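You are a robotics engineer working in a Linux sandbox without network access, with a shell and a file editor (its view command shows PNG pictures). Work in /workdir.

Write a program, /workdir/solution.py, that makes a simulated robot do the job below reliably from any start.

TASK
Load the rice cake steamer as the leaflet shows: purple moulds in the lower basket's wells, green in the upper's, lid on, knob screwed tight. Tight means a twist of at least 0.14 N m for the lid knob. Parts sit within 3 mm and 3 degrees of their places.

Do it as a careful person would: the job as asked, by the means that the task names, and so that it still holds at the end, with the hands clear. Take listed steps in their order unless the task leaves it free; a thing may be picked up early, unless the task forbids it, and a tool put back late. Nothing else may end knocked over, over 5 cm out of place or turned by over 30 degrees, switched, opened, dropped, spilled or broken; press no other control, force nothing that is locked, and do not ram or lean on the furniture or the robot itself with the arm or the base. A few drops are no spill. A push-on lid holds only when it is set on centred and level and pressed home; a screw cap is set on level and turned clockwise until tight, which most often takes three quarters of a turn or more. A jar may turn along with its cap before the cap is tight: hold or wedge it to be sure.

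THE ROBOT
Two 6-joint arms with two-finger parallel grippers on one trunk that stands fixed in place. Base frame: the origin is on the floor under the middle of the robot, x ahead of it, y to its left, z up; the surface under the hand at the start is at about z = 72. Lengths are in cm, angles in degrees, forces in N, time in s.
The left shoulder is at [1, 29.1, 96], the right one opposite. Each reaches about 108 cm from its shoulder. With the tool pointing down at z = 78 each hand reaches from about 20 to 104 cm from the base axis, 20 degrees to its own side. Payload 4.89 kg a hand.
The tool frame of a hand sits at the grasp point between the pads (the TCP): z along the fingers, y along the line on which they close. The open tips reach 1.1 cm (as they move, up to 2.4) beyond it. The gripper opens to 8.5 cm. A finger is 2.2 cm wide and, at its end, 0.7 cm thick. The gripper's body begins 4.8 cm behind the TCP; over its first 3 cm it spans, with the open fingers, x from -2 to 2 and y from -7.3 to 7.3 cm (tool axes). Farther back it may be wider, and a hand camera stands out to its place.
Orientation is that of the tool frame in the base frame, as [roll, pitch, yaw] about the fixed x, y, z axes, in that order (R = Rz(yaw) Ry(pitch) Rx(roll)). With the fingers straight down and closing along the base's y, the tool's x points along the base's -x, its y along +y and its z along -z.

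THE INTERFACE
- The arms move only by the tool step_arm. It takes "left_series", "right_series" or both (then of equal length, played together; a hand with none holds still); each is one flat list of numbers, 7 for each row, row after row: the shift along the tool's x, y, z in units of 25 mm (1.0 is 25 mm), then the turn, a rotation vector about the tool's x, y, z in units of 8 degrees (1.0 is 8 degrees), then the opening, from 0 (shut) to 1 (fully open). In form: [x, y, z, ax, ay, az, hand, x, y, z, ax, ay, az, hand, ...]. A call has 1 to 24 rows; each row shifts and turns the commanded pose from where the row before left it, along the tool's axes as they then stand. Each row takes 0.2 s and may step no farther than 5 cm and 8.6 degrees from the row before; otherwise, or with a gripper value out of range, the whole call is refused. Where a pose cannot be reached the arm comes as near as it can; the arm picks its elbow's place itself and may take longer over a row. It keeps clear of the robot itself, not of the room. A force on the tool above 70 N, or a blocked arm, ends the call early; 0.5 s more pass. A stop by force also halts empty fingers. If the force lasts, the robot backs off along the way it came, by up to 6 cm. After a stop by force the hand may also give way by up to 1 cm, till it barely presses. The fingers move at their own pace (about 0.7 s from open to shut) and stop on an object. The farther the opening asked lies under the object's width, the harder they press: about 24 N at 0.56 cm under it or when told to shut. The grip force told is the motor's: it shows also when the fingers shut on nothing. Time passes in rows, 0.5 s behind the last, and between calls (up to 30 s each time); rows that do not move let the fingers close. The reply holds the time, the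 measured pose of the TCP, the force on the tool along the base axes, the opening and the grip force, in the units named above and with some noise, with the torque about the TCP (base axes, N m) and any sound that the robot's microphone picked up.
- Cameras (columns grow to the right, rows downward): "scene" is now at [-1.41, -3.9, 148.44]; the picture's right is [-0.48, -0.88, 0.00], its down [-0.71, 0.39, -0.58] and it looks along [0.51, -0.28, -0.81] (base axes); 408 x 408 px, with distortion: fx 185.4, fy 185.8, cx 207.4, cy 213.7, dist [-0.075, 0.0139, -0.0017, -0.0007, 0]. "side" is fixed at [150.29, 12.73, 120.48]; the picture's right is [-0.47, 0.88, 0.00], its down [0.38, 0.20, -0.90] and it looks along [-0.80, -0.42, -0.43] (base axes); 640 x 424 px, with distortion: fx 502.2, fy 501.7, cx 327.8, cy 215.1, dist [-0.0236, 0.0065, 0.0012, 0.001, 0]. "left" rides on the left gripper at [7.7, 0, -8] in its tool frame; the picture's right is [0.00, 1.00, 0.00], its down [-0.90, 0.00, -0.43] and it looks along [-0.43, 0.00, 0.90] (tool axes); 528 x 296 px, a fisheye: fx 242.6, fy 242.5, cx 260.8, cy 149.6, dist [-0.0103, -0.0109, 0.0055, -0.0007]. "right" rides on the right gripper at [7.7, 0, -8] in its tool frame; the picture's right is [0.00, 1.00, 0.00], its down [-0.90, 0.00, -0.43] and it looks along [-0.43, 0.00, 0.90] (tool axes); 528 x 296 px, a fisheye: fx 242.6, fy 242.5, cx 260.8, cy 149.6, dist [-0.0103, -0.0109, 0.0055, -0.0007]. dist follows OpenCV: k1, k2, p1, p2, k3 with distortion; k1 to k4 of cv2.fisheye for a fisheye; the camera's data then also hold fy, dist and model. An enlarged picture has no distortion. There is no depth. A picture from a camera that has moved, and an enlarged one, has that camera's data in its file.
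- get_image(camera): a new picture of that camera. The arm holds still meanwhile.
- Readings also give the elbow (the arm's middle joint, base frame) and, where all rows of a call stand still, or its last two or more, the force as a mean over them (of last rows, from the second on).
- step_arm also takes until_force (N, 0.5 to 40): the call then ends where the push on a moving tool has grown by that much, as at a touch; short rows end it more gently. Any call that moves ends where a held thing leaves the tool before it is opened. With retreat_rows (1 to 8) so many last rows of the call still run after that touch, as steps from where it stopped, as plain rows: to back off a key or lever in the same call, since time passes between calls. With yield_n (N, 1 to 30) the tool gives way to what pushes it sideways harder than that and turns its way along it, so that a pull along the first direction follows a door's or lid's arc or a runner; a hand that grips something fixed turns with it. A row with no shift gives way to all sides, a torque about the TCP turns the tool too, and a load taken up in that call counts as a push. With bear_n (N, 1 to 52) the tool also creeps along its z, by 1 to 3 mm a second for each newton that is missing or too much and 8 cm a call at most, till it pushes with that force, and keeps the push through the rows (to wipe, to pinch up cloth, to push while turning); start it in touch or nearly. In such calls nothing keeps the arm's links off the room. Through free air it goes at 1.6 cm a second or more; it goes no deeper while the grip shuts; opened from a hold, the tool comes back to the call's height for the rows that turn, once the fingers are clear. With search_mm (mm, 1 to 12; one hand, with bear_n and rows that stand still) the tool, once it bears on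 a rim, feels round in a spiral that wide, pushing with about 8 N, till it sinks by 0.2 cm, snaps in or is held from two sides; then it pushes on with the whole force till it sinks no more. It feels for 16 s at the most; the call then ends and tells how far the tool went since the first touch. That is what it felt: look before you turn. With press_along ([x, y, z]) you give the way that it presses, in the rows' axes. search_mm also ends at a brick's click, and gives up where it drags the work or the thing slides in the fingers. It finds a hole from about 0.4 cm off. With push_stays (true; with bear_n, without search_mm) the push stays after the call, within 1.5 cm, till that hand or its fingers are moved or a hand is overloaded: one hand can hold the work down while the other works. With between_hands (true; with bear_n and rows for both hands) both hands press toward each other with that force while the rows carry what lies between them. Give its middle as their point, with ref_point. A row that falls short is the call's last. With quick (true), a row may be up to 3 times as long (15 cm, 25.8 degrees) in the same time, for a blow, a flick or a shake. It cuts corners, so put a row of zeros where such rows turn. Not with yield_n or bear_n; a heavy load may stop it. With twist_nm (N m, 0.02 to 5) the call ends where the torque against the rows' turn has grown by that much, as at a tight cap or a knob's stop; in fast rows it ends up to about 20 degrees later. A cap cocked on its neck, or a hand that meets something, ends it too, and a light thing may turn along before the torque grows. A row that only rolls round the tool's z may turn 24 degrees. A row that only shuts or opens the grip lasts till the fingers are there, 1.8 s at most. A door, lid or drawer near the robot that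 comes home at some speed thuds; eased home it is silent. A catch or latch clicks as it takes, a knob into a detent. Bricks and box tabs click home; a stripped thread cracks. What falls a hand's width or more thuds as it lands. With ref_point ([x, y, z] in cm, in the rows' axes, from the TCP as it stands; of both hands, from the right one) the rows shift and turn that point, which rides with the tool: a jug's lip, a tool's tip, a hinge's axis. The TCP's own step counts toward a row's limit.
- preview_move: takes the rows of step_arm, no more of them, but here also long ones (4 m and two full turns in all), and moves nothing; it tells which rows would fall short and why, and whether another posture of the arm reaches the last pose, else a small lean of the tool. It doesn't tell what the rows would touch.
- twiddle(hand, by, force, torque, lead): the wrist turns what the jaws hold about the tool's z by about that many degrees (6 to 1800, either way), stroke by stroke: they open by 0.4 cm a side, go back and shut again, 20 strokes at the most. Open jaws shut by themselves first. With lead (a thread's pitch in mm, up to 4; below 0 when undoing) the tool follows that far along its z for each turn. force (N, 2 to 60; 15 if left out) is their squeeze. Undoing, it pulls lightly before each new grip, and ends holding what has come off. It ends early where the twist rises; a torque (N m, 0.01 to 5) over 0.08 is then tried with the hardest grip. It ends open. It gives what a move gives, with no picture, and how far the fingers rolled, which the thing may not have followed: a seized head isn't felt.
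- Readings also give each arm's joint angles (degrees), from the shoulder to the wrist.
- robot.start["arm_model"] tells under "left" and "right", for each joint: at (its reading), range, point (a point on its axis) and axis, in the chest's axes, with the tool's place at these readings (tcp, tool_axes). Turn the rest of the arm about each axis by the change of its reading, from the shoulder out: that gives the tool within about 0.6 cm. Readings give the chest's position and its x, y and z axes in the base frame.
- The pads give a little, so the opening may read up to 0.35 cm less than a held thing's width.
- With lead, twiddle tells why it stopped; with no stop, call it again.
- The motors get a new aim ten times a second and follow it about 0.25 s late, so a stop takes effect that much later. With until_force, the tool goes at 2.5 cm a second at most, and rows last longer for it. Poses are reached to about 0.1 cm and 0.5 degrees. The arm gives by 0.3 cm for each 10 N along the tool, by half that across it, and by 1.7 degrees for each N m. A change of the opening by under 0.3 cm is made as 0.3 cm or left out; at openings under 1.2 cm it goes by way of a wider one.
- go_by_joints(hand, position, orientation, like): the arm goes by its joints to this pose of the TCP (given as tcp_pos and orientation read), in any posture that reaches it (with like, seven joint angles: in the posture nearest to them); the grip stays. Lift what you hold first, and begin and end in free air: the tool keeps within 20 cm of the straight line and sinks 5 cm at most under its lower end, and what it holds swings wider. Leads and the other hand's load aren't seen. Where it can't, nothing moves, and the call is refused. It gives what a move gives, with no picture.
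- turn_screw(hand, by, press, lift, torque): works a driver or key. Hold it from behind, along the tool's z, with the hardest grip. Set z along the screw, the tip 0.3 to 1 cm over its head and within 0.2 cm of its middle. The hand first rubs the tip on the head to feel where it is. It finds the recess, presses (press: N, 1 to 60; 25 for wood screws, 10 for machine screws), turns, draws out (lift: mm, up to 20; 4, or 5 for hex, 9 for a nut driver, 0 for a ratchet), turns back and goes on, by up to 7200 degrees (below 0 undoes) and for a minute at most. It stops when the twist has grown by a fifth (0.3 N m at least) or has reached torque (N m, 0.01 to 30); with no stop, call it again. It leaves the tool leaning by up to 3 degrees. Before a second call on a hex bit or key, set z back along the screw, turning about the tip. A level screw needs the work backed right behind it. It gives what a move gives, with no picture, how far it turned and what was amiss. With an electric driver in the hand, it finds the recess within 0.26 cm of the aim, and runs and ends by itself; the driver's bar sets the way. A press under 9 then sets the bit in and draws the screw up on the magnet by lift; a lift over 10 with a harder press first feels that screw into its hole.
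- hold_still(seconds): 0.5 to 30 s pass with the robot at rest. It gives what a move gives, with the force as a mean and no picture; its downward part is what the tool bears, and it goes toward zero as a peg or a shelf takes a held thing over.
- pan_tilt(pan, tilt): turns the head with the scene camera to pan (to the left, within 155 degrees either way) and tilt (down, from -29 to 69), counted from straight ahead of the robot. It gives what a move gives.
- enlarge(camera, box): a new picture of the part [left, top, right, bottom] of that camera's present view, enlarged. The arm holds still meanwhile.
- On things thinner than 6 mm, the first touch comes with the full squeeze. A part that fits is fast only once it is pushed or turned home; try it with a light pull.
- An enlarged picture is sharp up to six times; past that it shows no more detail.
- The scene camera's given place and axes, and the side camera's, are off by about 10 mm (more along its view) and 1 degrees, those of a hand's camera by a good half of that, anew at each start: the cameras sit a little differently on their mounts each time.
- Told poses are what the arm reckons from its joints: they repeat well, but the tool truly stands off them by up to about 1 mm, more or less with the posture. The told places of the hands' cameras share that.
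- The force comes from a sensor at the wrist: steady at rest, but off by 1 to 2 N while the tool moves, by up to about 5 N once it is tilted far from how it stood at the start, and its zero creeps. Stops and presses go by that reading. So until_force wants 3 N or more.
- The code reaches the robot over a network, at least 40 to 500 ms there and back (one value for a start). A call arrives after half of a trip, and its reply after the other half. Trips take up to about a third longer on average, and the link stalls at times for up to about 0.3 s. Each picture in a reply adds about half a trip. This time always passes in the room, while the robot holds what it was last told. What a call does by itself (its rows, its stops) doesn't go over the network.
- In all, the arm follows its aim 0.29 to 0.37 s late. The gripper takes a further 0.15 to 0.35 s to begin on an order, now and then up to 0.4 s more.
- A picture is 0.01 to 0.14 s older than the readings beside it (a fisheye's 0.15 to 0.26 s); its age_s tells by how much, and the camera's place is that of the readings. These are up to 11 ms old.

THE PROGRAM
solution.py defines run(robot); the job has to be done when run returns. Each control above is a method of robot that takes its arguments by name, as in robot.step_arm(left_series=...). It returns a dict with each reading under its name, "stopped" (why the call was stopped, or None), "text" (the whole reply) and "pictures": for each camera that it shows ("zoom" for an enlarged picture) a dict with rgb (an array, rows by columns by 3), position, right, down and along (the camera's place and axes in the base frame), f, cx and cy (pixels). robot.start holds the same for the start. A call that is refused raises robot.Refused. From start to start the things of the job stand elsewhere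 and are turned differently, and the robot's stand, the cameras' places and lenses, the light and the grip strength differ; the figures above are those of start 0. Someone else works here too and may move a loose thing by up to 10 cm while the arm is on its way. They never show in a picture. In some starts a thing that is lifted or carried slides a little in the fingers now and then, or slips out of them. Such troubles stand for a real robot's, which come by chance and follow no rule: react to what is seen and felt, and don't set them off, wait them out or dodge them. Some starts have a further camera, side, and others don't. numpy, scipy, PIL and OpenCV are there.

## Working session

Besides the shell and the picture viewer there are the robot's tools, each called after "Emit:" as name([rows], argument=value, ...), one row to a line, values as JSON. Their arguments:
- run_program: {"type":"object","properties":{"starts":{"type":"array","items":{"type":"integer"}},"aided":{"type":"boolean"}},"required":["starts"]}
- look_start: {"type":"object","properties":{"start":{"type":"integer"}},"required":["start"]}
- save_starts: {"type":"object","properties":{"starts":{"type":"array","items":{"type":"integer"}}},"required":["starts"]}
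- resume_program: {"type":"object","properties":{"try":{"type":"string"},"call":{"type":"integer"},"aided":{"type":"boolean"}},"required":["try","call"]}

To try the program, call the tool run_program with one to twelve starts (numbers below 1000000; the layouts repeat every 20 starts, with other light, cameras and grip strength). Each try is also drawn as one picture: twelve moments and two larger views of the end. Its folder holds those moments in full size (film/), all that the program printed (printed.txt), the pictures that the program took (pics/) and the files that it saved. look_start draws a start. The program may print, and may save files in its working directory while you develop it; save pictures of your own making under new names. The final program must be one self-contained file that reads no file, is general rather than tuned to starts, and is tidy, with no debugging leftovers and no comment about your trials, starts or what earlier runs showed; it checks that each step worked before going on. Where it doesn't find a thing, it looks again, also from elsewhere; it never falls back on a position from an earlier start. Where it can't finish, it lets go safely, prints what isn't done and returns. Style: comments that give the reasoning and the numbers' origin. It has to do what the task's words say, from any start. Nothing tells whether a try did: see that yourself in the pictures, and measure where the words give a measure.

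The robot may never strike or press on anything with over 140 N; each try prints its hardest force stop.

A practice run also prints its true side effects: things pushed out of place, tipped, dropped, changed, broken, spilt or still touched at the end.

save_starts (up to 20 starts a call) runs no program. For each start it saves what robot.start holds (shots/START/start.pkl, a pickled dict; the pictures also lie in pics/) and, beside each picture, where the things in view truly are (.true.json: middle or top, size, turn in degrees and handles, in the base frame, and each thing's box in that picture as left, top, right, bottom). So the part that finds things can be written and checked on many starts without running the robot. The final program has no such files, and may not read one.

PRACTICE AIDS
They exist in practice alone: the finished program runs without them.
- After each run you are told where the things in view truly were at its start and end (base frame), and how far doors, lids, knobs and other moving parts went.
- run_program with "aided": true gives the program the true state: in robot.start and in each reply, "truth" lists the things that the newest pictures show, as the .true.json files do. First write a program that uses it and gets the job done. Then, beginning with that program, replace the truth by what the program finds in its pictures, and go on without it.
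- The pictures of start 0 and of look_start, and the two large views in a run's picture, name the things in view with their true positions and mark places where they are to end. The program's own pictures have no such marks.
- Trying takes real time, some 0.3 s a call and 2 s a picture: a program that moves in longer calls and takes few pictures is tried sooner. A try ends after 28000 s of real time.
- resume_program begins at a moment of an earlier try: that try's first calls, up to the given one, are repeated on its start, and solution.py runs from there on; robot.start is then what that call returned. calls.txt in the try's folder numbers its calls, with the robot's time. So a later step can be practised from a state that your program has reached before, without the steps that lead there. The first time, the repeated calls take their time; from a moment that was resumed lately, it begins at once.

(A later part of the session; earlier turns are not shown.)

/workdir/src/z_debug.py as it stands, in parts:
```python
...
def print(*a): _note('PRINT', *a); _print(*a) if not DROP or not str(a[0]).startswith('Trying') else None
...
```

View /workdir/m.png

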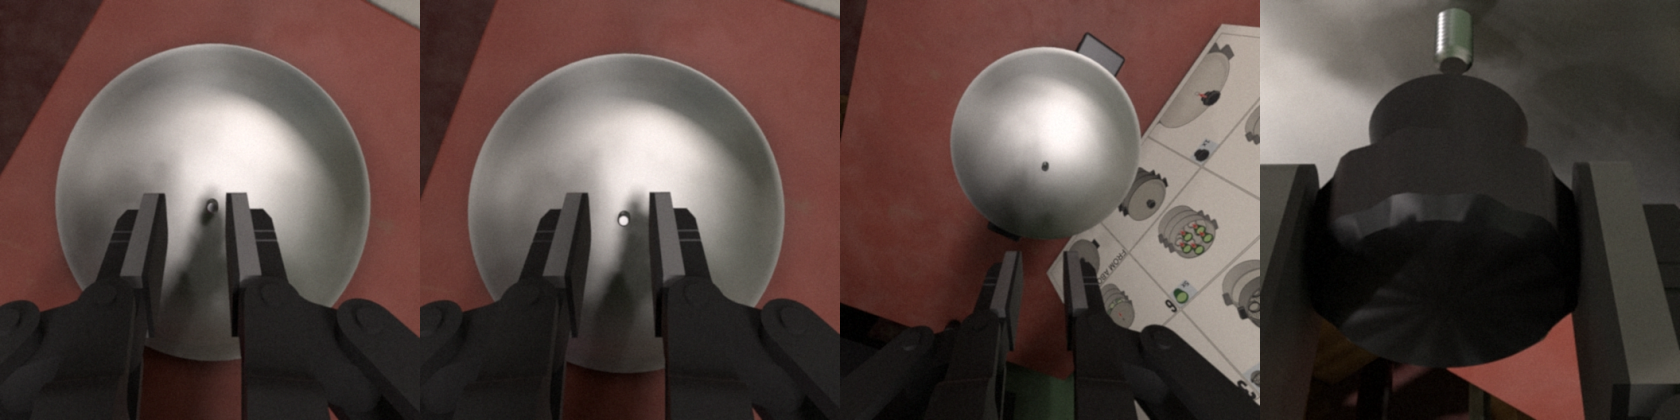

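Emit:
run_program(starts=[2,3,11,12,13,15,17,18], aided=true)

```text
start 2: the program ran to its end; ended at 880 s after 443 calls; force stops 0; side effects: none; picture: runs/021_start2/film.png
truly, at the start (base frame, cm): steamer pot middle [72.0, -32.7, 74.7], turned -180.0 degrees; steamer basket middle [96.6, -34.9, 74.4], turned 146.0 degrees; purple cake mould middle [78.3, -17.5, 73.4], turned 80.0 degrees; purple cake mould middle [84.6, -17.4, 73.4], turned 78.0 degrees; purple cake mould middle [96.2, -11.1, 73.4], turned -146.0 degrees; purple cake mould middle [70.5, -18.5, 73.4], turned -167.0 degrees; purple cake mould middle [86.1, -10.3, 73.4], turned -97.0 degrees; steamer basket middle [48.5, -35.9, 74.4], turned -142.0 degrees; green cake mould middle [53.5, -15.7, 73.4], turned 17.0 degrees; green cake mould middle [63.1, -11.9, 73.4], turned -48.0 degrees; green cake mould middle [34.1, -18.0, 73.4], turned -13.0 degrees; green cake mould middle [33.1, -54.5, 73.4], turned -32.0 degrees; green cake mould middle [70.4, -11.6, 73.4], turned -17.0 degrees; steamer lid middle [109.2, -17.6, 73.9], turned 178.0 degrees; lid knob middle [30.9, -25.0, 73.4], turned 139.0 degrees; steamer leaflet middle [72.0, -53.8, 85.3], turned -180.0 degrees
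truly, at the end (base frame, cm): steamer pot middle [72.0, -32.7, 74.7], turned 180.0 degrees; steamer basket middle [72.1, -32.6, 79.1], turned -180.0 degrees; purple cake mould middle [74.8, -28.7, 78.5], turned 160.0 degrees; purple cake mould middle [76.6, -34.0, 78.5], turned -51.0 degrees; purple cake mould middle [69.4, -28.8, 78.5], turned 12.0 degrees; purple cake mould middle [67.6, -34.0, 78.5], turned -103.0 degrees; purple cake mould middle [72.1, -37.3, 78.5], turned -128.0 degrees; steamer basket middle [72.1, -32.6, 83.2], turned -180.0 degrees; green cake mould middle [74.9, -28.8, 82.6], turned 87.0 degrees; green cake mould middle [76.6, -34.0, 82.6], turned -128.0 degrees; green cake mould middle [69.4, -28.8, 82.6], turned 47.0 degrees; green cake mould middle [67.7, -34.1, 82.6], turned 18.0 degrees; green cake mould middle [72.1, -37.2, 82.6], turned 33.0 degrees; steamer lid middle [72.1, -32.6, 86.8], turned -171.0 degrees; lid knob middle [72.1, -32.6, 89.1], turned 122.0 degrees; steamer leaflet middle [72.0, -53.8, 85.3], turned -180.0 degrees
The knob is tight at 0.22 N m.
The steamer is loaded and closed.

start 3: the program ran to its end; ended at 455 s after 250 calls; force stops 0; side effects: none; picture: runs/021_start3/film.png
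truly, at the start (base frame, cm): steamer pot middle [72.0, -32.7, 74.7], turned -180.0 degrees; steamer basket middle [95.2, -35.9, 74.4], turned 142.0 degrees; purple cake mould middle [87.8, -12.6, 73.4], turned -118.0 degrees; purple cake mould middle [90.0, -18.9, 73.4], turned 180.0 degrees; purple cake mould middle [59.0, -11.8, 73.4], turned -173.0 degrees; purple cake mould middle [67.1, -11.7, 73.4], turned 172.0 degrees; purple cake mould middle [72.7, -19.3, 73.4], turned 172.0 degrees; steamer basket middle [47.7, -35.5, 74.4], turned -147.0 degrees; green cake mould middle [39.3, -13.9, 73.4], turned 130.0 degrees; green cake mould middle [55.1, -18.2, 73.4], turned -47.0 degrees; green cake mould middle [30.0, -22.8, 73.4], turned -15.0 degrees; green cake mould middle [30.7, -33.1, 73.4], turned 175.0 degrees; green cake mould middle [74.7, -11.4, 73.4], turned 165.0 degrees; steamer lid middle [108.7, -17.7, 73.9], turned 178.0 degrees; lid knob middle [45.8, -14.9, 73.4], turned -131.0 degrees; steamer leaflet middle [77.7, -54.7, 85.3], turned -180.0 degrees
truly, at the end (base frame, cm): steamer pot middle [72.0, -32.7, 74.7], turned -180.0 degrees; steamer basket middle [72.1, -32.6, 79.1], turned -180.0 degrees; purple cake mould middle [74.9, -28.8, 78.5], turned -45.0 degrees; purple cake mould middle [76.6, -34.1, 78.5], turned -136.0 degrees; purple cake mould middle [72.2, -37.2, 78.5], turned 167.0 degrees; purple cake mould middle [67.8, -34.0, 78.5], turned -135.0 degrees; purple cake mould middle [69.4, -28.9, 78.5], turned -132.0 degrees; steamer basket middle [47.4, -35.2, 74.4], turned -147.0 degrees; green cake mould middle [39.3, -13.9, 73.4], turned 130.0 degrees; green cake mould middle [55.1, -18.2, 73.4], turned -47.0 degrees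; green cake mould middle [30.0, -22.8, 73.4], turned -15.0 degrees; green cake mould middle [30.7, -33.1, 73.4], turned 175.0 degrees; green cake mould middle [74.7, -11.4, 73.4], turned 165.0 degrees; steamer lid middle [100.0, -18.7, 73.9], turned 179.0 degrees; lid knob middle [45.8, -14.9, 73.4], turned -131.0 degrees; steamer leaflet middle [77.7, -54.7, 85.3], turned -180.0 degrees
Trying again: the basket slipped from the fingers.
Trying again: there is no room to grip the basket.
Trying again: there is no room to grip the basket.
Trying again: there is no room to grip the basket.
Trying again: there is no room to grip the basket.
Stopped: there is no room to grip the basket. Not done: the upper basket, the green moulds, the lid, the knob.

start 11: the program ran to its end; ended at 727 s after 372 calls; force stops 0; side effects: none; picture: runs/021_start11/film.png
truly, at the start (base frame, cm): steamer pot middle [72.0, -32.7, 74.7], turned -180.0 degrees; steamer basket middle [95.9, -35.7, 74.4], turned 140.0 degrees; purple cake mould middle [66.2, -16.4, 73.4], turned 175.0 degrees; purple cake mould middle [72.2, -19.4, 73.4], turned -166.0 degrees; purple cake mould middle [72.1, -13.4, 73.4], turned 180.0 degrees; purple cake mould middle [79.0, -11.0, 73.4], turned 7.0 degrees; purple cake mould middle [85.5, -16.9, 73.4], turned -163.0 degrees; steamer basket middle [46.7, -35.4, 74.4], turned -151.0 degrees; green cake mould middle [56.5, -8.7, 73.4], turned 129.0 degrees; green cake mould middle [50.4, -18.7, 73.4], turned -94.0 degrees; green cake mould middle [28.8, -26.6, 73.4], turned -82.0 degrees; green cake mould middle [30.0, -15.3, 73.4], turned 127.0 degrees; green cake mould middle [43.9, -15.9, 73.4], turned -180.0 degrees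; steamer lid middle [105.7, -19.2, 73.9], turned 170.0 degrees; lid knob middle [36.9, -12.4, 73.4], turned -153.0 degrees; steamer leaflet middle [72.0, -53.8, 85.3], turned -180.0 degrees
truly, at the end (base frame, cm): steamer pot middle [72.0, -32.7, 74.7], turned 180.0 degrees; steamer basket middle [72.2, -32.6, 79.1], turned -180.0 degrees; purple cake mould middle [67.9, -34.1, 78.5], turned 172.0 degrees; purple cake mould middle [69.5, -28.9, 78.5], turned -109.0 degrees; purple cake mould middle [74.8, -29.0, 78.5], turned 165.0 degrees; purple cake mould middle [76.7, -34.1, 78.5], turned 84.0 degrees; purple cake mould middle [72.2, -37.3, 78.5], turned 154.0 degrees; steamer basket middle [72.0, -32.6, 83.2], turned -180.0 degrees; green cake mould middle [72.1, -37.3, 82.6], turned 179.0 degrees; green cake mould middle [76.5, -34.1, 82.6], turned -14.0 degrees; green cake mould middle [67.7, -34.1, 82.6], turned -82.0 degrees; green cake mould middle [69.3, -28.9, 82.6], turned 27.0 degrees; green cake mould middle [74.8, -28.8, 82.6], turned -100.0 degrees; steamer lid middle [72.0, -32.8, 86.8], turned 172.0 degrees; lid knob middle [72.0, -32.8, 89.1], turned -19.0 degrees; steamer leaflet middle [72.0, -53.8, 85.3], turned -180.0 degrees
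Trying again: the fingers missed the knob.
The knob is tight at 0.23 N m.
The steamer is loaded and closed.

start 12: the program ran to its end; ended at 658 s after 351 calls; force stops 0; side effects: none; picture: runs/021_start12/film.png
truly, at the start (base frame, cm): steamer pot middle [72.0, -32.7, 74.7], turned -180.0 degrees; steamer basket middle [95.2, -35.9, 74.4], turned 142.0 degrees; purple cake mould middle [84.5, -19.1, 73.4], turned 6.0 degrees; purple cake mould middle [91.9, -18.9, 73.4], turned -82.0 degrees; purple cake mould middle [64.8, -12.3, 73.4], turned -39.0 degrees; purple cake mould middle [74.4, -17.5, 73.4], turned -39.0 degrees; purple cake mould middle [89.0, -12.2, 73.4], turned -54.0 degrees; steamer basket middle [48.5, -35.9, 74.4], turned -142.0 degrees; green cake mould middle [41.0, -11.8, 73.4], turned 66.0 degrees; green cake mould middle [30.7, -16.5, 73.4], turned -32.0 degrees; green cake mould middle [51.6, -16.8, 73.4], turned -75.0 degrees; green cake mould middle [37.9, -18.5, 73.4], turned 178.0 degrees; green cake mould middle [51.4, -10.7, 73.4], turned -79.0 degrees; steamer lid middle [105.8, -19.3, 73.9], turned 173.0 degrees; lid knob middle [29.4, -28.4, 73.4], turned 52.0 degrees; steamer leaflet middle [70.5, -54.3, 85.3], turned -180.0 degrees
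truly, at the end (base frame, cm): steamer pot middle [72.0, -32.7, 74.7], turned 180.0 degrees; steamer basket middle [72.0, -32.7, 79.1], turned 180.0 degrees; purple cake mould middle [72.0, -37.3, 78.5], turned -14.0 degrees; purple cake mould middle [74.7, -29.1, 78.5], turned -139.0 degrees; purple cake mould middle [76.5, -34.1, 78.5], turned -149.0 degrees; purple cake mould middle [67.6, -34.1, 78.5], turned 60.0 degrees; purple cake mould middle [69.3, -28.9, 78.5], turned -160.0 degrees; steamer basket middle [71.9, -32.9, 83.2], turned 180.0 degrees; green cake mould middle [74.6, -29.1, 82.6], turned 145.0 degrees; green cake mould middle [67.5, -34.3, 82.6], turned 27.0 degrees; green cake mould middle [76.3, -34.3, 82.6], turned -175.0 degrees; green cake mould middle [69.2, -29.1, 82.6], turned 78.0 degrees; green cake mould middle [71.9, -37.5, 82.6], turned -119.0 degrees; steamer lid middle [71.9, -33.0, 86.8], turned 175.0 degrees; lid knob middle [71.9, -33.0, 89.1], turned 129.0 degrees; steamer leaflet middle [70.5, -54.3, 85.3], turned -180.0 degrees
Trying again: the knob slipped from the fingers.
The knob is tight at 0.24 N m.
The steamer is loaded and closed.

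start 13: the program ran to its end; ended at 756 s after 333 calls; force stops 0; side effects: none; picture: runs/021_start13/film.png
truly, at the start (base frame, cm): steamer pot middle [72.0, -32.7, 74.7], turned -180.0 degrees; steamer basket middle [95.2, -35.9, 74.4], turned 142.0 degrees; purple cake mould middle [73.5, -12.2, 73.4], turned -89.0 degrees; purple cake mould middle [84.3, -15.7, 73.4], turned 89.0 degrees; purple cake mould middle [53.7, -18.5, 73.4], turned -67.0 degrees; purple cake mould middle [70.7, -19.2, 73.4], turned -100.0 degrees; purple cake mould middle [36.1, -18.7, 73.4], turned 23.0 degrees; steamer basket middle [48.5, -35.9, 74.4], turned -142.0 degrees; green cake mould middle [44.3, -18.4, 73.4], turned 136.0 degrees; green cake mould middle [64.0, -17.6, 73.4], turned 177.0 degrees; green cake mould middle [57.3, -10.7, 73.4], turned -98.0 degrees; green cake mould middle [27.7, -20.7, 73.4], turned 86.0 degrees; green cake mould middle [46.9, -11.5, 73.4], turned -76.0 degrees; steamer lid middle [106.2, -19.3, 73.9], turned 174.0 degrees; lid knob middle [31.6, -40.0, 73.4], turned 102.0 degrees; steamer leaflet middle [72.0, -53.9, 85.3], turned -180.0 degrees
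truly, at the end (base frame, cm): steamer pot middle [72.0, -32.7, 74.7], turned 180.0 degrees; steamer basket middle [72.0, -32.7, 79.1], turned -180.0 degrees; purple cake mould middle [67.7, -34.1, 78.5], turned -50.0 degrees; purple cake mould middle [74.7, -29.0, 78.5], turned 118.0 degrees; purple cake mould middle [72.0, -37.2, 78.5], turned -18.0 degrees; purple cake mould middle [69.4, -29.0, 78.5], turned -78.0 degrees; purple cake mould middle [76.5, -34.1, 78.5], turned -58.0 degrees; steamer basket middle [72.1, -32.8, 83.2], turned 179.0 degrees; green cake mould middle [69.5, -29.2, 82.6], turned 36.0 degrees; green cake mould middle [72.0, -37.5, 82.6], turned -134.0 degrees; green cake mould middle [76.6, -34.3, 82.6], turned 2.0 degrees; green cake mould middle [67.8, -34.3, 82.6], turned 145.0 degrees; green cake mould middle [74.9, -29.1, 82.6], turned -17.0 degrees; steamer lid middle [72.1, -32.8, 86.8], turned 175.0 degrees; lid knob middle [72.1, -32.8, 89.1], turned -40.0 degrees; steamer leaflet middle [72.0, -53.9, 85.3], turned -180.0 degrees
The knob is tight at 0.25 N m.
The steamer is loaded and closed.

start 15: the program ran to its end; ended at 676 s after 354 calls; force stops 0; side effects: none; picture: runs/021_start15/film.png
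truly, at the start (base frame, cm): steamer pot middle [72.0, -27.7, 74.7], turned -180.0 degrees; steamer basket middle [95.2, -30.9, 74.4], turned 142.0 degrees; purple cake mould middle [81.9, -7.3, 73.4], turned -15.0 degrees; purple cake mould middle [91.8, -11.8, 73.4], turned -141.0 degrees; purple cake mould middle [77.6, -15.2, 73.4], turned 70.0 degrees; purple cake mould middle [51.7, -13.2, 73.4], turned -92.0 degrees; purple cake mould middle [66.8, -13.2, 73.4], turned 12.0 degrees; steamer basket middle [48.5, -30.9, 74.4], turned -142.0 degrees; green cake mould middle [58.6, -7.4, 73.4], turned -129.0 degrees; green cake mould middle [44.1, -6.7, 73.4], turned 174.0 degrees; green cake mould middle [34.9, -13.7, 73.4], turned -164.0 degrees; green cake mould middle [30.2, -24.7, 73.4], turned -70.0 degrees; green cake mould middle [74.1, -7.6, 73.4], turned 139.0 degrees; steamer lid middle [107.6, -15.2, 73.9], turned 176.0 degrees; lid knob middle [31.4, -36.5, 73.4], turned 157.0 degrees; steamer leaflet middle [72.8, -49.4, 85.3], turned -180.0 degrees
truly, at the end (base frame, cm): steamer pot middle [72.0, -27.7, 74.7], turned 180.0 degrees; steamer basket middle [72.2, -27.7, 79.1], turned 180.0 degrees; purple cake mould middle [69.4, -23.9, 78.5], turned 57.0 degrees; purple cake mould middle [75.0, -23.9, 78.5], turned -136.0 degrees; purple cake mould middle [72.2, -32.4, 78.5], turned 69.0 degrees; purple cake mould middle [76.7, -29.2, 78.5], turned -13.0 degrees; purple cake mould middle [67.9, -29.1, 78.5], turned 87.0 degrees; steamer basket middle [72.1, -27.8, 83.2], turned 179.0 degrees; green cake mould middle [76.6, -29.3, 82.6], turned -61.0 degrees; green cake mould middle [75.0, -24.1, 82.6], turned -117.0 degrees; green cake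 mould middle [69.4, -24.0, 82.6], turned -105.0 degrees; green cake mould middle [67.7, -29.2, 82.6], turned -11.0 degrees; green cake mould middle [72.1, -32.5, 82.6], turned 57.0 degrees; steamer lid middle [72.2, -27.7, 86.8], turned 179.0 degrees; lid knob middle [72.2, -27.7, 89.1], turned 97.0 degrees; steamer leaflet middle [72.8, -49.4, 85.3], turned -180.0 degrees
The knob is tight at 0.23 N m.
The steamer is loaded and closed.

start 17: the program ran to its end; ended at 642 s after 332 calls; force stops 0; side effects: none; picture: runs/021_start17/film.png
truly, at the start (base frame, cm): steamer pot middle [72.0, -32.7, 74.7], turned -180.0 degrees; steamer basket middle [96.8, -34.6, 74.4], turned 146.0 degrees; purple cake mould middle [81.6, -13.7, 73.4], turned -50.0 degrees; purple cake mould middle [92.2, -17.3, 73.4], turned 44.0 degrees; purple cake mould middle [91.9, -9.9, 73.4], turned -55.0 degrees; purple cake mould middle [42.1, -15.2, 73.4], turned 26.0 degrees; purple cake mould middle [34.5, -12.4, 73.4], turned -96.0 degrees; steamer basket middle [48.5, -35.9, 74.4], turned -142.0 degrees; green cake mould middle [29.2, -39.8, 73.4], turned -149.0 degrees; green cake mould middle [64.2, -16.3, 73.4], turned 73.0 degrees; green cake mould middle [71.2, -12.5, 73.4], turned 126.0 degrees; green cake mould middle [30.4, -19.3, 73.4], turned -47.0 degrees; green cake mould middle [49.1, -13.1, 73.4], turned -94.0 degrees; steamer lid middle [107.2, -19.7, 73.9], turned -180.0 degrees; lid knob middle [30.7, -32.6, 73.4], turned 143.0 degrees; steamer leaflet middle [72.0, -53.8, 85.3], turned -180.0 degrees
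truly, at the end (base frame, cm): steamer pot middle [72.0, -32.7, 74.7], turned 180.0 degrees; steamer basket middle [72.0, -32.8, 79.1], turned 179.0 degrees; purple cake mould middle [67.7, -34.2, 78.5], turned -72.0 degrees; purple cake mould middle [69.3, -29.0, 78.5], turned 111.0 degrees; purple cake mould middle [74.8, -29.0, 78.5], turned 58.0 degrees; purple cake mould middle [72.0, -37.4, 78.5], turned 5.0 degrees; purple cake mould middle [76.5, -34.3, 78.5], turned 154.0 degrees; steamer basket middle [72.1, -33.0, 83.2], turned 179.0 degrees; green cake mould middle [67.6, -34.4, 82.6], turned -100.0 degrees; green cake mould middle [76.5, -34.5, 82.6], turned -8.0 degrees; green cake mould middle [72.0, -37.6, 82.6], turned 75.0 degrees; green cake mould middle [69.4, -29.2, 82.6], turned -148.0 degrees; green cake mould middle [74.9, -29.2, 82.6], turned -35.0 degrees; steamer lid middle [72.1, -33.0, 86.8], turned 176.0 degrees; lid knob middle [72.1, -33.0, 89.1], turned 32.0 degrees; steamer leaflet middle [72.0, -53.8, 85.3], turned -180.0 degrees
The knob is tight at 0.22 N m.
The steamer is loaded and closed.

start 18: the program ran to its end; ended at 776 s after 357 calls; force stops 0; side effects: none; picture: runs/021_start18/film.png
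truly, at the start (base frame, cm): steamer pot middle [72.0, -27.7, 74.7], turned -180.0 degrees; steamer basket middle [96.5, -30.4, 74.4], turned 140.0 degrees; purple cake mould middle [75.2, -6.5, 73.4], turned -46.0 degrees; purple cake mould middle [91.9, -8.5, 73.4], turned -148.0 degrees; purple cake mould middle [84.5, -9.1, 73.4], turned -28.0 degrees; purple cake mould middle [77.5, -13.2, 73.4], turned 167.0 degrees; purple cake mould middle [62.6, -11.3, 73.4], turned -132.0 degrees; steamer basket middle [48.5, -30.9, 74.4], turned -142.0 degrees; green cake mould middle [46.8, -8.1, 73.4], turned -170.0 degrees; green cake mould middle [28.6, -17.1, 73.4], turned -108.0 degrees; green cake mould middle [29.4, -7.9, 73.4], turned -112.0 degrees; green cake mould middle [39.5, -8.9, 73.4], turned 122.0 degrees; green cake mould middle [55.3, -8.7, 73.4], turned -145.0 degrees; steamer lid middle [106.5, -13.7, 73.9], turned -180.0 degrees; lid knob middle [30.9, -26.5, 73.4], turned -160.0 degrees; steamer leaflet middle [72.0, -48.9, 85.3], turned -180.0 degrees
truly, at the end (base frame, cm): steamer pot middle [72.0, -27.7, 74.7], turned 180.0 degrees; steamer basket middle [72.0, -27.7, 79.1], turned -180.0 degrees; purple cake mould middle [69.3, -24.0, 78.5], turned 55.0 degrees; purple cake mould middle [76.4, -29.2, 78.5], turned 163.0 degrees; purple cake mould middle [74.7, -24.0, 78.5], turned 46.0 degrees; purple cake mould middle [67.5, -29.2, 78.5], turned 54.0 degrees; purple cake mould middle [72.0, -32.3, 78.5], turned -112.0 degrees; steamer basket middle [72.1, -27.7, 83.2], turned 180.0 degrees; green cake mould middle [76.5, -29.2, 82.6], turned 109.0 degrees; green cake mould middle [67.7, -29.2, 82.6], turned -49.0 degrees; green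 cake mould middle [69.5, -24.0, 82.6], turned 127.0 degrees; green cake mould middle [74.9, -24.0, 82.6], turned -168.0 degrees; green cake mould middle [72.1, -32.4, 82.6], turned -96.0 degrees; steamer lid middle [72.1, -27.8, 86.8], turned -177.0 degrees; lid knob middle [72.1, -27.8, 89.1], turned 98.0 degrees; steamer leaflet middle [72.0, -48.9, 85.3], turned -180.0 degrees
The knob is tight at 0.26 N m.
The steamer is loaded and closed.
```

```bash
cd /workdir && cut -c1-200 runs/021_start3/notes.txt | tail -16; echo; grep -h -E "knobfit|screwed" runs/021_start*/notes.txt | cut -c1-150; echo; grep -h " well " runs/021_start*/notes.txt | python3 -c "
import sys,re,numpy as np
A=np.array([[float(x) for x in re.findall(r'-?\d+\.?\d*(?:e-?\d+)?',l.split('well')[1])] for l in sys.stdin]);print(len(A),A.mean(0).round(2),A.std(0).round(2),A.min(0),A.max(0),np.sort(np.linalg.norm(A[:,:3],axis=1))[-5:])"; grep -h -E "STOP|tracked|PRINT Try" runs/021_start*/notes.txt | cut -c1-200; grep -h "lowered" runs/021_start*/notes.txt | awk '{print $4}' | sort -n | awk '{a[NR]=$1} END{for(i=1;i<=10;i++)printf "%s ",a[i]; printf "... "; for(i=NR-14;i<=NR;i++)printf "%s ",a[i]; print NR}'
```

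```text
[176 t333] lowered -0.0 [-0.01  0.09 -0.  ] [0.3 1.4 0.4]
[186 t349] tracked lid [100.03 -18.58  73.9 ] -> [(array([ 99.81, -18.72,  73.89]), 'err [-0.19 -0.02 -0.01] tilt 0.0/0', np.float64(0.22))]
[188 t352] refit basket err [ 0.01  0.05 -0.06] tilt 0.0/0 yaw 0.4
[190 t355] refit basket err [-0.02  0.02 -0.06] tilt 0.0/0 yaw 0.4
[195 t365] STOP stopped in row 4 (right hand): the held thing left the tool; the commanded pose  [] [43.06, -28.57, 80.82] 0.0
[195 t365] PRINT Trying again: the basket slipped from the fingers.
[205 t379] tracked basket [ 47.64 -35.5   78.86] -> [(array([ 47.65, -35.26,  75.21]), 'err [ 0.25 -0.06  0.81] tilt 175.6/0 yaw -3.8', np.float64(0.86))]
[205 t379] PRINT Trying again: there is no room to grip the basket.
[216 t400] tracked basket [ 47.65 -35.26  75.21] -> [(array([ 47.24, -35.26,  75.12]), 'err [-0.16 -0.06  0.72] tilt 176.1/0 yaw -179.4', np.float64(0.71))]
[216 t400] PRINT Trying again: there is no room to grip the basket.
[226 t415] tracked basket [ 47.24 -35.26  75.12] -> [(array([ 47.55, -35.31,  75.17]), 'err [ 0.15 -0.11  0.77] tilt 175.7/0 yaw 176.1', np.float64(0.84))]
[226 t415] PRINT Trying again: there is no room to grip the basket.
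[237 t435] tracked basket [ 47.55 -35.31  75.17] -> [(array([ 47.23, -35.17,  75.12]), 'err [-0.17  0.03  0.72] tilt 175.8/0 yaw -5.3', np.float64(0.66))]
[237 t435] PRINT Trying again: there is no room to grip the basket.
[247 t450] tracked basket [ 47.23 -35.17  75.12] -> [(array([ 47.42, -35.42,  75.15]), 'err [ 0.02 -0.22  0.75] tilt 175.2/0 yaw -175.6', np.float64(0.8))]
[247 t450] PRINT Stopped: there is no room to grip the basket. Not done: the upper basket, the green moulds, the lid, the knob.

[363 t715] screwed 0.23 [ 0.02 -0.03  2.14] [0.01 0.14 0.19]
[369 t722] knobfit [ 0.02 -0.18  0.13] 1.0
[342 t647] screwed 0.24000000000000002 [-0.03  0.02  2.08] [-0.08  0.24  0.26]
[348 t654] knobfit [-0.05 -0.15  0.08] 1.0
[324 t742] screwed 0.25 [0.13 0.05 2.22] [-0.01  0.11  0.26]
[330 t750] knobfit [-0.25 -0.13  0.17] 1.0
[345 t665] screwed 0.23 [0.1  0.03 1.98] [0.09 0.16 0.2 ]
[351 t672] knobfit [-0.02 -0.17  0.13] 1.0
[323 t631] screwed 0.22 [0.15 0.07 1.9 ] [-0.04  0.09  0.21]
[329 t638] knobfit [-0.09 -0.13  0.12] 1.0
[348 t762] screwed 0.26 [0.12 0.03 2.33] [-0.1   0.16  0.23]
[354 t770] knobfit [-0.08 -0.15  0.16] 1.0
[434 t868] screwed 0.22 [ 0.08 -0.01  2.25] [0.1  0.37 0.24]
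[440 t875] knobfit [-0.05 -0.24  0.18] 0.9911504424778761

75 [ 0.05  0.   -0.09  0.94  0.94] [0.07 0.07 0.02 0.35 0.03] [-0.12 -0.13 -0.15  0.3   0.85] [ 0.19  0.14 -0.05  1.8   0.99] [0.19416488 0.20736441 0.20808652 0.21794495 0.22315914]
[49 t103] tracked purple [ 80.03 -10.47  74.78] -> [(array([ 78.97, -11.02,  73.38]), 'err [-0.03 -0.02 -0.02] tilt 0.0/0', np.float64(0.98))]
[58 t120] tracked purple [ 86.7  -16.57  74.78] -> [(array([ 85.41, -16.99,  73.38]), 'err [-0.09 -0.09 -0.02] tilt 0.0/0', np.float64(0.86))]
[99 t194] tracked purple [ 73.11 -19.09  74.78] -> [(array([ 72.21, -19.43,  73.38]), 'err [ 0.01 -0.03 -0.02] tilt 0.0/0', np.float64(1.02))]
[112 t222] tracked purple [ 88.11 -35.79  74.78] -> [(array([ 72.05, -13.48,  73.38]), 'err [-0.05 -0.08 -0.02] tilt 0.0/0', np.float64(0.99))]
[152 t287] tracked purple [ 67.   -16.03  74.78] -> [(array([ 66.21, -16.44,  73.38]), 'err [ 0.01 -0.04 -0.02] tilt 0.0/0', np.float64(1.04))]
[159 t304] tracked purple [ 88.05 -35.5   74.78] -> [(array([ 66.21, -16.44,  73.38]), 'err [ 0.01 -0.04 -0.02] tilt 0.0/0', np.float64(1.04))]
[308 t563] PRINT Trying again: the fingers missed the knob.
[319 t584] tracked knob [ 36.85 -12.42  73.33] -> [(array([ 41.28, -18.2 ,  73.33]), 'err [-0.02  0.   -0.07] tilt 0.0/0', np.float64(1.6))]
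[362 t714] STOP stopped in row 5 (right hand): the torque grew by the amount asked; the commande [] [71.93, -32.73, 90.93] 3.24
[80 t152] tracked purple [ 90.32 -12.01  74.8 ] -> [(array([ 88.98, -12.35,  73.4 ]), 'err [-0.02 -0.15  0.  ] tilt 0.0/0', np.float64(0.99))]
[88 t163] tracked purple [ 93.26 -18.88  74.8 ] -> [(array([ 91.94, -19.03,  73.4 ]), 'err [ 0.04 -0.13  0.  ] tilt 0.0/0', np.float64(1.01))]
[130 t238] tracked purple [ 75.39 -17.28  74.8 ] -> [(array([ 74.35, -17.59,  73.4 ]), 'err [-0.05 -0.09  0.  ] tilt 0.0/0', np.float64(0.96))]
[136 t249] tracked purple [ 87.55 -35.79  74.8 ] -> [(array([ 74.35, -17.59,  73.4 ]), 'err [-0.05 -0.09  0.  ] tilt 0.0/0', np.float64(0.96))]
[287 t505] STOP stopped in row 22 (right hand): the held thing left the tool; the commanded pose [] [55.41, -31.28, 83.68] 0.0
[287 t505] PRINT Trying again: the knob slipped from the fingers.
[297 t518] tracked knob [ 55.76 -31.13  81.39] -> [(array([ 53.2 , -31.03,  73.35]), 'err [ 0.   -0.13 -0.05] tilt 0.0/0', np.float64(1.59))]
[341 t646] STOP stopped in row 4 (right hand): the torque grew by the amount asked; the commande [] [71.85, -32.94, 90.89] 3.28
[80 t186] tracked purple [ 85.82 -15.23  74.86] -> [(array([ 84.33, -15.76,  73.46]), 'err [ 0.03 -0.06  0.06] tilt 0.0/0', np.float64(1.08))]
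[90 t208] tracked purple [ 88.85 -35.9   74.86] -> [(array([ 70.73, -19.17,  73.46]), 'err [0.03 0.03 0.06] tilt 0.0/0', np.float64(1.03))]
[131 t292] tracked purple [ 74.67 -11.58  74.86] -> [(array([ 73.49, -12.22,  73.46]), 'err [-0.01 -0.02  0.06] tilt 0.0/0', np.float64(1.07))]
[139 t318] tracked purple [ 87.98 -35.17  74.86] -> [(array([ 73.49, -12.22,  73.46]), 'err [-0.01 -0.02  0.06] tilt 0.0/0', np.float64(1.07))]
[323 t740] STOP stopped in row 10 (right hand): the torque grew by the amount asked; the command [] [72.22, -32.74, 91.09] 3.29
[80 t156] tracked purple [ 88.51 -30.32  74.83] -> [(array([ 91.84, -11.79,  73.43]), 'err [0.04 0.01 0.03] tilt 0.0/0', np.float64(0.7))]
[89 t175] tracked purple [ 93.3  -11.7   74.83] -> [(array([81.87, -7.36, 73.43]), 'err [-0.03 -0.06  0.03] tilt 0.0/0', np.float64(0.73))]
[130 t245] tracked purple [ 67.95 -12.83  74.83] -> [(array([ 66.86, -13.24,  73.43]), 'err [ 0.06 -0.04  0.03] tilt 0.0/0', np.float64(0.75))]
[136 t257] tracked purple [ 88.65 -29.94  74.83] -> [(array([ 66.86, -13.24,  73.43]), 'err [ 0.06 -0.04  0.03] tilt 0.0/0', np.float64(0.75))]
[180 t328] tracked lid [100.43 -19.87  73.97] -> [(array([100.19, -20.03,  73.98]), 'err [-0.21 -0.13  0.08] tilt 0.0/0', np.float64(0.29))]
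[344 t664] STOP stopped in row 6 (right hand): the torque grew by the amount asked; the commande [] [72.22, -27.68, 90.81] 3.2
[80 t158] tracked purple [93.7  -9.88 74.81] -> [(array([91.91, -9.81, 73.41]), 'err [0.01 0.09 0.01] tilt 0.0/0', np.float64(1.01))]
[88 t170] tracked purple [ 94.15 -17.55  74.81] -> [(array([ 92.24, -17.19,  73.41]), 'err [0.04 0.11 0.01] tilt 0.0/0', np.float64(1.06))]
[129 t243] tracked purple [ 83.19 -13.74  74.81] -> [(array([ 81.64, -13.72,  73.41]), 'err [ 0.04 -0.02  0.01] tilt 0.0/0', np.float64(1.02))]
[136 t259] tracked purple [ 87.82 -36.21  74.81] -> [(array([ 81.64, -13.72,  73.41]), 'err [ 0.04 -0.02  0.01] tilt 0.0/0', np.float64(1.02))]
[321 t628] STOP stopped in row 6 (right hand): the torque grew by the amount asked; the commande [] [72.08, -32.85, 90.72] 3.29
[66 t148] tracked purple [86.07 -8.35 74.84] -> [(array([84.57, -9.2 , 73.44]), 'err [ 0.07 -0.1   0.04] tilt 0.0/0', np.float64(0.91))]
[74 t165] tracked purple [93.19 -7.76 74.84] -> [(array([91.94, -8.55, 73.44]), 'err [ 0.04 -0.05  0.04] tilt 0.0/0', np.float64(0.76))]
[117 t260] tracked purple [ 78.66 -12.65  74.84] -> [(array([ 77.58, -13.23,  73.44]), 'err [ 0.08 -0.03  0.04] tilt 0.0/0', np.float64(0.92))]
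[127 t280] tracked purple [ 88.24 -29.33  74.84] -> [(array([75.2 , -6.52, 73.44]), 'err [-0.   -0.02  0.04] tilt 0.0/0', np.float64(0.81))]
[186 t396] tracked lid [ 98.71 -13.86  73.99] -> [(array([ 98.55, -14.04,  73.99]), 'err [-0.15 -0.14  0.09] tilt 0.0/0', np.float64(0.26))]
[347 t760] STOP stopped in row 5 (right hand): the torque grew by the amount asked; the commande [] [72.11, -27.8, 91.17] 3.28
[51 t116] tracked purple [87.48 -9.81 74.84] -> [(array([ 86.06, -10.32,  73.44]), 'err [-0.04 -0.02  0.04] tilt 0.0/0', np.float64(0.85))]
[59 t129] tracked purple [ 97.73 -10.82  74.84] -> [(array([ 95.94, -11.21,  74.84]), 'err [-0.26 -0.11  1.44] tilt 147.2/0', np.float64(0.94))]
[79 t166] tracked purple [ 87.8  -20.22  75.47] -> [(array([ 84.35, -17.04,  75.24]), 'err [ 0.35 -0.24  1.84] tilt 153.3/0', np.float64(2.0))]
[104 t214] tracked purple [ 83.36 -20.15  73.72] -> [(array([ 83.65, -21.82,  73.64]), 'err [0.05 0.08 0.04] tilt 76.7/77', np.float64(0.64))]
[125 t256] tracked purple [ 83.38 -21.67  73.53] -> [(array([ 83.28, -21.54,  73.44]), 'err [-0.02  0.06  0.04] tilt 0.0/0', np.float64(1.01))]
[181 t357] tracked purple [ 87.9  -35.39  74.84] -> [(array([ 88.93, -17.22,  73.44]), 'err [ 0.03 -0.02  0.04] tilt 0.0/0', np.float64(1.02))]
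[189 t370] tracked purple [ 90.4  -17.18  74.84] -> [(array([ 70.67, -18.38,  73.67]), 'err [0.17 0.12 0.27] tilt 12.4/0', np.float64(1.54))]
[209 t406] tracked purple [ 77.34 -17.24  73.86] -> [(array([ 76.99, -17.51,  73.44]), 'err [-0.01 -0.01  0.04] tilt 0.0/0', np.float64(1.03))]
[271 t519] tracked lid [ 99.79 -18.74  73.97] -> [(array([ 99.65, -18.84,  73.99]), 'err [-0.15 -0.04  0.09] tilt 0.0/0', np.float64(0.24))]
[433 t866] STOP stopped in row 5 (right hand): the torque grew by the amount asked; the commande [] [72.08, -32.61, 91.09] 3.27
[65 t136] tracked purple [ 88.8  -12.12  74.74] -> [(array([ 87.78, -12.6 ,  73.34]), 'err [-0.02 -0.   -0.06] tilt 0.0/0', np.float64(0.89))]
[73 t149] tracked purple [ 91.19 -18.47  74.74] -> [(array([ 89.95, -18.79,  73.34]), 'err [-0.05  0.11 -0.06] tilt 0.0/0', np.float64(1.01))]
[114 t221] tracked purple [ 73.61 -18.95  74.74] -> [(array([ 72.64, -19.31,  73.34]), 'err [-0.06 -0.01 -0.06] tilt 0.0/0', np.float64(0.98))]
[127 t249] tracked purple [ 88.65 -34.98  74.74] -> [(array([ 67.08, -11.68,  73.34]), 'err [-0.02  0.02 -0.06] tilt 0.0/0', np.float64(0.86))]
[186 t349] tracked lid [100.03 -18.58  73.9 ] -> [(array([ 99.81, -18.72,  73.89]), 'err [-0.19 -0.02 -0.01] tilt 0.0/0', np.float64(0.22))]
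[195 t365] STOP stopped in row 4 (right hand): the held thing left the tool; the commanded pose  [] [43.06, -28.57, 80.82] 0.0
[195 t365] PRINT Trying again: the basket slipped from the fingers.
[205 t379] tracked basket [ 47.64 -35.5   78.86] -> [(array([ 47.65, -35.26,  75.21]), 'err [ 0.25 -0.06  0.81] tilt 175.6/0 yaw -3.8', np.float64(0.86))]
[205 t379] PRINT Trying again: there is no room to grip the basket.
[216 t400] tracked basket [ 47.65 -35.26  75.21] -> [(array([ 47.24, -35.26,  75.12]), 'err [-0.16 -0.06  0.72] tilt 176.1/0 yaw -179.4', np.float64(0.71))]
[216 t400] PRINT Trying again: there is no room to grip the basket.
[226 t415] tracked basket [ 47.24 -35.26  75.12] -> [(array([ 47.55, -35.31,  75.17]), 'err [ 0.15 -0.11  0.77] tilt 175.7/0 yaw 176.1', np.float64(0.84))]
[226 t415] PRINT Trying again: there is no room to grip the basket.
[237 t435] tracked basket [ 47.55 -35.31  75.17] -> [(array([ 47.23, -35.17,  75.12]), 'err [-0.17  0.03  0.72] tilt 175.8/0 yaw -5.3', np.float64(0.66))]
[237 t435] PRINT Trying again: there is no room to grip the basket.
[247 t450] tracked basket [ 47.23 -35.17  75.12] -> [(array([ 47.42, -35.42,  75.15]), 'err [ 0.02 -0.22  0.75] tilt 175.2/0 yaw -175.6', np.float64(0.8))]
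-0.68 -0.21 -0.14 -0.13 -0.12 -0.11 -0.11 -0.11 -0.11 -0.1 ... 0.02 0.02 0.02 0.03 0.04 0.05 0.06 0.08 0.09 0.1 0.13 0.22 0.42 0.91 2.44 113
```

```bash
cd /workdir && grep -h survey runs/02[01]_start*/notes.txt | cut -c1-150; grep -h survey runs/019_start*/notes.txt | cut -c1-150; head -30 runs/021_start2/notes.txt | cut -c1-180; diff <(grep -h -A28 "^def detect" src_v1/*.py) <(grep -A28 "^def detect" src/b_vision.py); diff <(grep -h -A26 "^class View" src_v1/*.py) <(grep -A26 "^class View" src/b_vision.py)
```

```text
[19 t38] survey [0.23 0.52 0.11] [-0.16 -0.29  0.01] 72.02 bbgggggklp [ 73.01 -44.24  72.02]
[19 t42] survey [ 0.2  -0.2   0.23] [0.07 0.12 0.07] 72.07 bbgggggkl [ 73.16 -44.69  72.07]
[19 t41] survey [-0.12 -0.08 -0.31] [-0.8  -0.3   0.04] 71.99 bbgggggklpp [ 79.02 -45.02  71.99]
[19 t40] survey [-0.14  0.35  0.63] [ 0.07 -0.07  0.15] 72.04 bbgggggklpp [ 72.68 -44.24  72.04]
[19 t42] survey [-0.02  0.57  0.61] [-0.43 -0.04  0.25] 71.98 bbgggggkl [ 72.87 -44.42  71.98]
[19 t40] survey [-0.43 -0.01  0.98] [0.1  0.32 0.12] 72.0 bbgggggklpp [ 71.45 -45.14  72.  ]
[19 t48] survey [-0.26 -0.24  1.24] [ 0.15 -0.19  0.05] 72.06 bbgggggklpp [ 72.86 -44.38  72.06]
[19 t40] survey [-0.01 -0.26  0.06] [0.34 0.03 0.22] 72.03 bbgggggklpp [ 73.79 -40.09  72.03]
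[19 t41] survey [-0.01 -0.11 -0.19] [-0.4   0.26 -0.04] 72.01 bbgggggklpp [ 73.03 -44.65  72.01]
[19 t45] survey [-0.25 -0.34  0.02] [ 0.21 -0.32  0.14] 72.04 bbgggggklp [ 73.63 -39.37  72.04]
[19 t44] survey [ 0.21 -0.22  0.25] [ 0.06  0.12 -0.  ] 72.04 bbgggggkl [ 72.8  -44.3   72.04]
[19 t44] survey [-0.11 -0.08 -0.26] [-0.78 -0.32  0.03] 71.94 bbgggggklp [ 79.02 -45.03  71.94]
[20 t40] survey [-0.51 -0.3   0.36] [ 0.18 -0.38  0.21] 72.02 ['ba', 'ba', 'gr', 'gr', 'gr', 'gr', 'gr', 'kn', 'li', 'pu', 'pu', 'pu', 'pu', 'pu'] [ 7
[20 t40] survey [-0.18 -0.19  0.12] [ 0.38 -0.01  0.03] 72.05 ['ba', 'ba', 'gr', 'gr', 'gr', 'gr', 'gr', 'kn', 'li', 'pu', 'pu', 'pu', 'pu', 'pu'] [ 7
[20 t40] survey [0.23 0.51 0.09] [-0.1  -0.21 -0.42] 72.07 ['ba', 'ba', 'gr', 'gr', 'gr', 'gr', 'gr', 'kn', 'li', 'pu', 'pu', 'pu', 'pu', 'pu'] [ 72.9
[20 t43] survey [ 0.21 -0.22  0.28] [0.04 0.15 0.14] 72.0 ['ba', 'ba', 'gr', 'gr', 'gr', 'gr', 'gr', 'kn', 'li', 'pu', 'pu', 'pu', 'pu', 'pu'] [ 73.17
[20 t42] survey [-0.12 -0.08 -0.29] [-0.79 -0.32  0.19] 71.97 ['ba', 'ba', 'gr', 'gr', 'gr', 'gr', 'gr', 'kn', 'li', 'pu', 'pu', 'pu', 'pu', 'pu'] [ 7
[20 t44] survey [-0.52  0.16  0.48] [-0.43 -0.22  0.23] 72.06 ['ba', 'ba', 'gr', 'gr', 'gr', 'gr', 'gr', 'kn', 'li', 'pu', 'pu', 'pu', 'pu', 'pu'] [ 7
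[20 t41] survey [-0.16  0.35  0.61] [ 0.07 -0.01  0.14] 72.06 ['ba', 'ba', 'gr', 'gr', 'gr', 'gr', 'gr', 'kn', 'li', 'pu', 'pu', 'pu', 'pu', 'pu'] [ 7
[20 t45] survey [-0.45 -0.4   1.46] [-0.26  0.33  0.2 ] 71.99 ['ba', 'ba', 'gr', 'gr', 'gr', 'gr', 'gr', 'kn', 'li', 'pu', 'pu', 'pu', 'pu', 'pu'] [ 7
[19 t44] survey [ 0.21 -0.22  0.25] [ 0.06  0.12 -0.  ] 72.04 bbgggggkl [ 72.8  -44.3   72.04]
[21 t58] refit pot err [0.   0.04 0.04] tilt 0.0/0 yaw -0.2
[24 t66] refit pot err [-0.01  0.07  0.04] tilt 0.0/0 yaw -0.1
[26 t69] refit basket err [-0.07 -0.01  0.04] tilt 0.0/0 yaw -0.2
[31 t78] picked basket [ 96.53 -34.91  72.04] err [-0.07 -0.01  0.04] tilt 0.0/0 yaw -0.2 [-0.01 -8.3   4.29] 0.3 0.39
[33 t81] held basket True [ 0.02 -8.24  4.5 ] 0.6 err [-0.05 -0.   -0.01] tilt 0.7/1 yaw 0.0
[36 t88] lowered -0.1 [ 0.05 -0.01 -0.1 ] [0.  0.5 0.3]
[40 t93] refit basket err [0.03 0.06 0.04] tilt 0.0/0 yaw 0.1
[51 t116] tracked purple [87.48 -9.81 74.84] -> [(array([ 86.06, -10.32,  73.44]), 'err [-0.04 -0.02  0.04] tilt 0.0/0', np.float64(0.85))]
[59 t129] tracked purple [ 97.73 -10.82  74.84] -> [(array([ 95.94, -11.21,  74.84]), 'err [-0.26 -0.11  1.44] tilt 147.2/0', np.float64(0.94))]
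[65 t140] picked purple [ 95.18 -11.21  76.02] err [-0.26 -0.11  1.44] tilt 147.2/0 [ 0.9  -0.   -1.32] 161.8 3.72
[69 t151] lowered 0.91 [-0.04 -0.03  0.91] [ 0.3  0.3 -0.8]
[79 t166] tracked purple [ 87.8  -20.22  75.47] -> [(array([ 84.35, -17.04,  75.24]), 'err [ 0.35 -0.24  1.84] tilt 153.3/0', np.float64(2.0))]
[85 t178] picked purple [ 84.83 -17.44  76.49] err [ 0.35 -0.24  1.84] tilt 153.3/0 [-2.42  0.   -0.27] 119.9 3.72
[89 t188] lowered 2.44 [ 0.02 -0.01  2.44] [-0.4  0.5  0.8]
[94 t198] lowered -0.1 [ 0.03  0.04 -0.1 ] [ 0.2  0.1 -0.9]
[104 t214] tracked purple [ 83.36 -20.15  73.72] -> [(array([ 83.65, -21.82,  73.64]), 'err [0.05 0.08 0.04] tilt 76.7/77', np.float64(0.64))]
[111 t231] picked purple [ 83.85 -23.17  73.32] err [0.05 0.08 0.04] tilt 76.7/77 [ 0.89 -0.03  3.88] 24.1 3.81
[115 t241] lowered 0.08 [0.04 0.01 0.08] [0.7 0.5 1.2]
[125 t256] tracked purple [ 83.38 -21.67  73.53] -> [(array([ 83.28, -21.54,  73.44]), 'err [-0.02  0.06  0.04] tilt 0.0/0', np.float64(1.01))]
[132 t267] picked purple [ 86.05 -10.25  72.04] err [-0.05  0.05  0.04] tilt 0.0/0 [-0.01  0.    4.01] 0.1 3.81
[134 t271] refit basket err [0.02 0.01 0.04] tilt 0.0/0 yaw 0.0
[135 t271] held purple True [ 0.02 -0.01  4.09] 0.1 err [ 0.    0.08 -0.04] tilt 0.2/0
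[138 t279] lowered -0.08 [ 0.02  0.   -0.08] [0.8 0.3 1.2]
[147 t294] picked purple [ 83.27 -21.58  72.04] err [-0.03  0.02  0.04] tilt 0.0/0 [0.03 0.   4.01] 0.2 3.81
[149 t297] refit basket err [0.07 0.06 0.04] tilt 0.0/0 yaw 0.1
[150 t297] held purple True [0.11 0.1  4.02] 0.2 err [-0.1   0.06  0.06] tilt 0.1/0
[153 t305] lowered 0.0 [ 0.04 -0.01  0.  ] [0.9 0.5 1.1]
[162 t320] picked purple [ 78.25 -17.5   72.04] err [-0.05 -0.    0.04] tilt 0.0/0 [0.02 0.   3.96] 0.1 3.81
[164 t323] refit basket err [0.05 0.07 0.04] tilt 0.0/0 yaw 0.0
5,7c5
<         axes = np.column_stack([picture['right'], picture['down'], picture['along']])
<         self.told = Pose(picture['position'], Rotation.from_matrix(axes).as_matrix())
<         self.tool = tool
---
>         self.told, self.tool = camera_pose(picture), tool
27a26,27
>         for block in hand_blocks(opening):
>             self.hide(tool(block))
```

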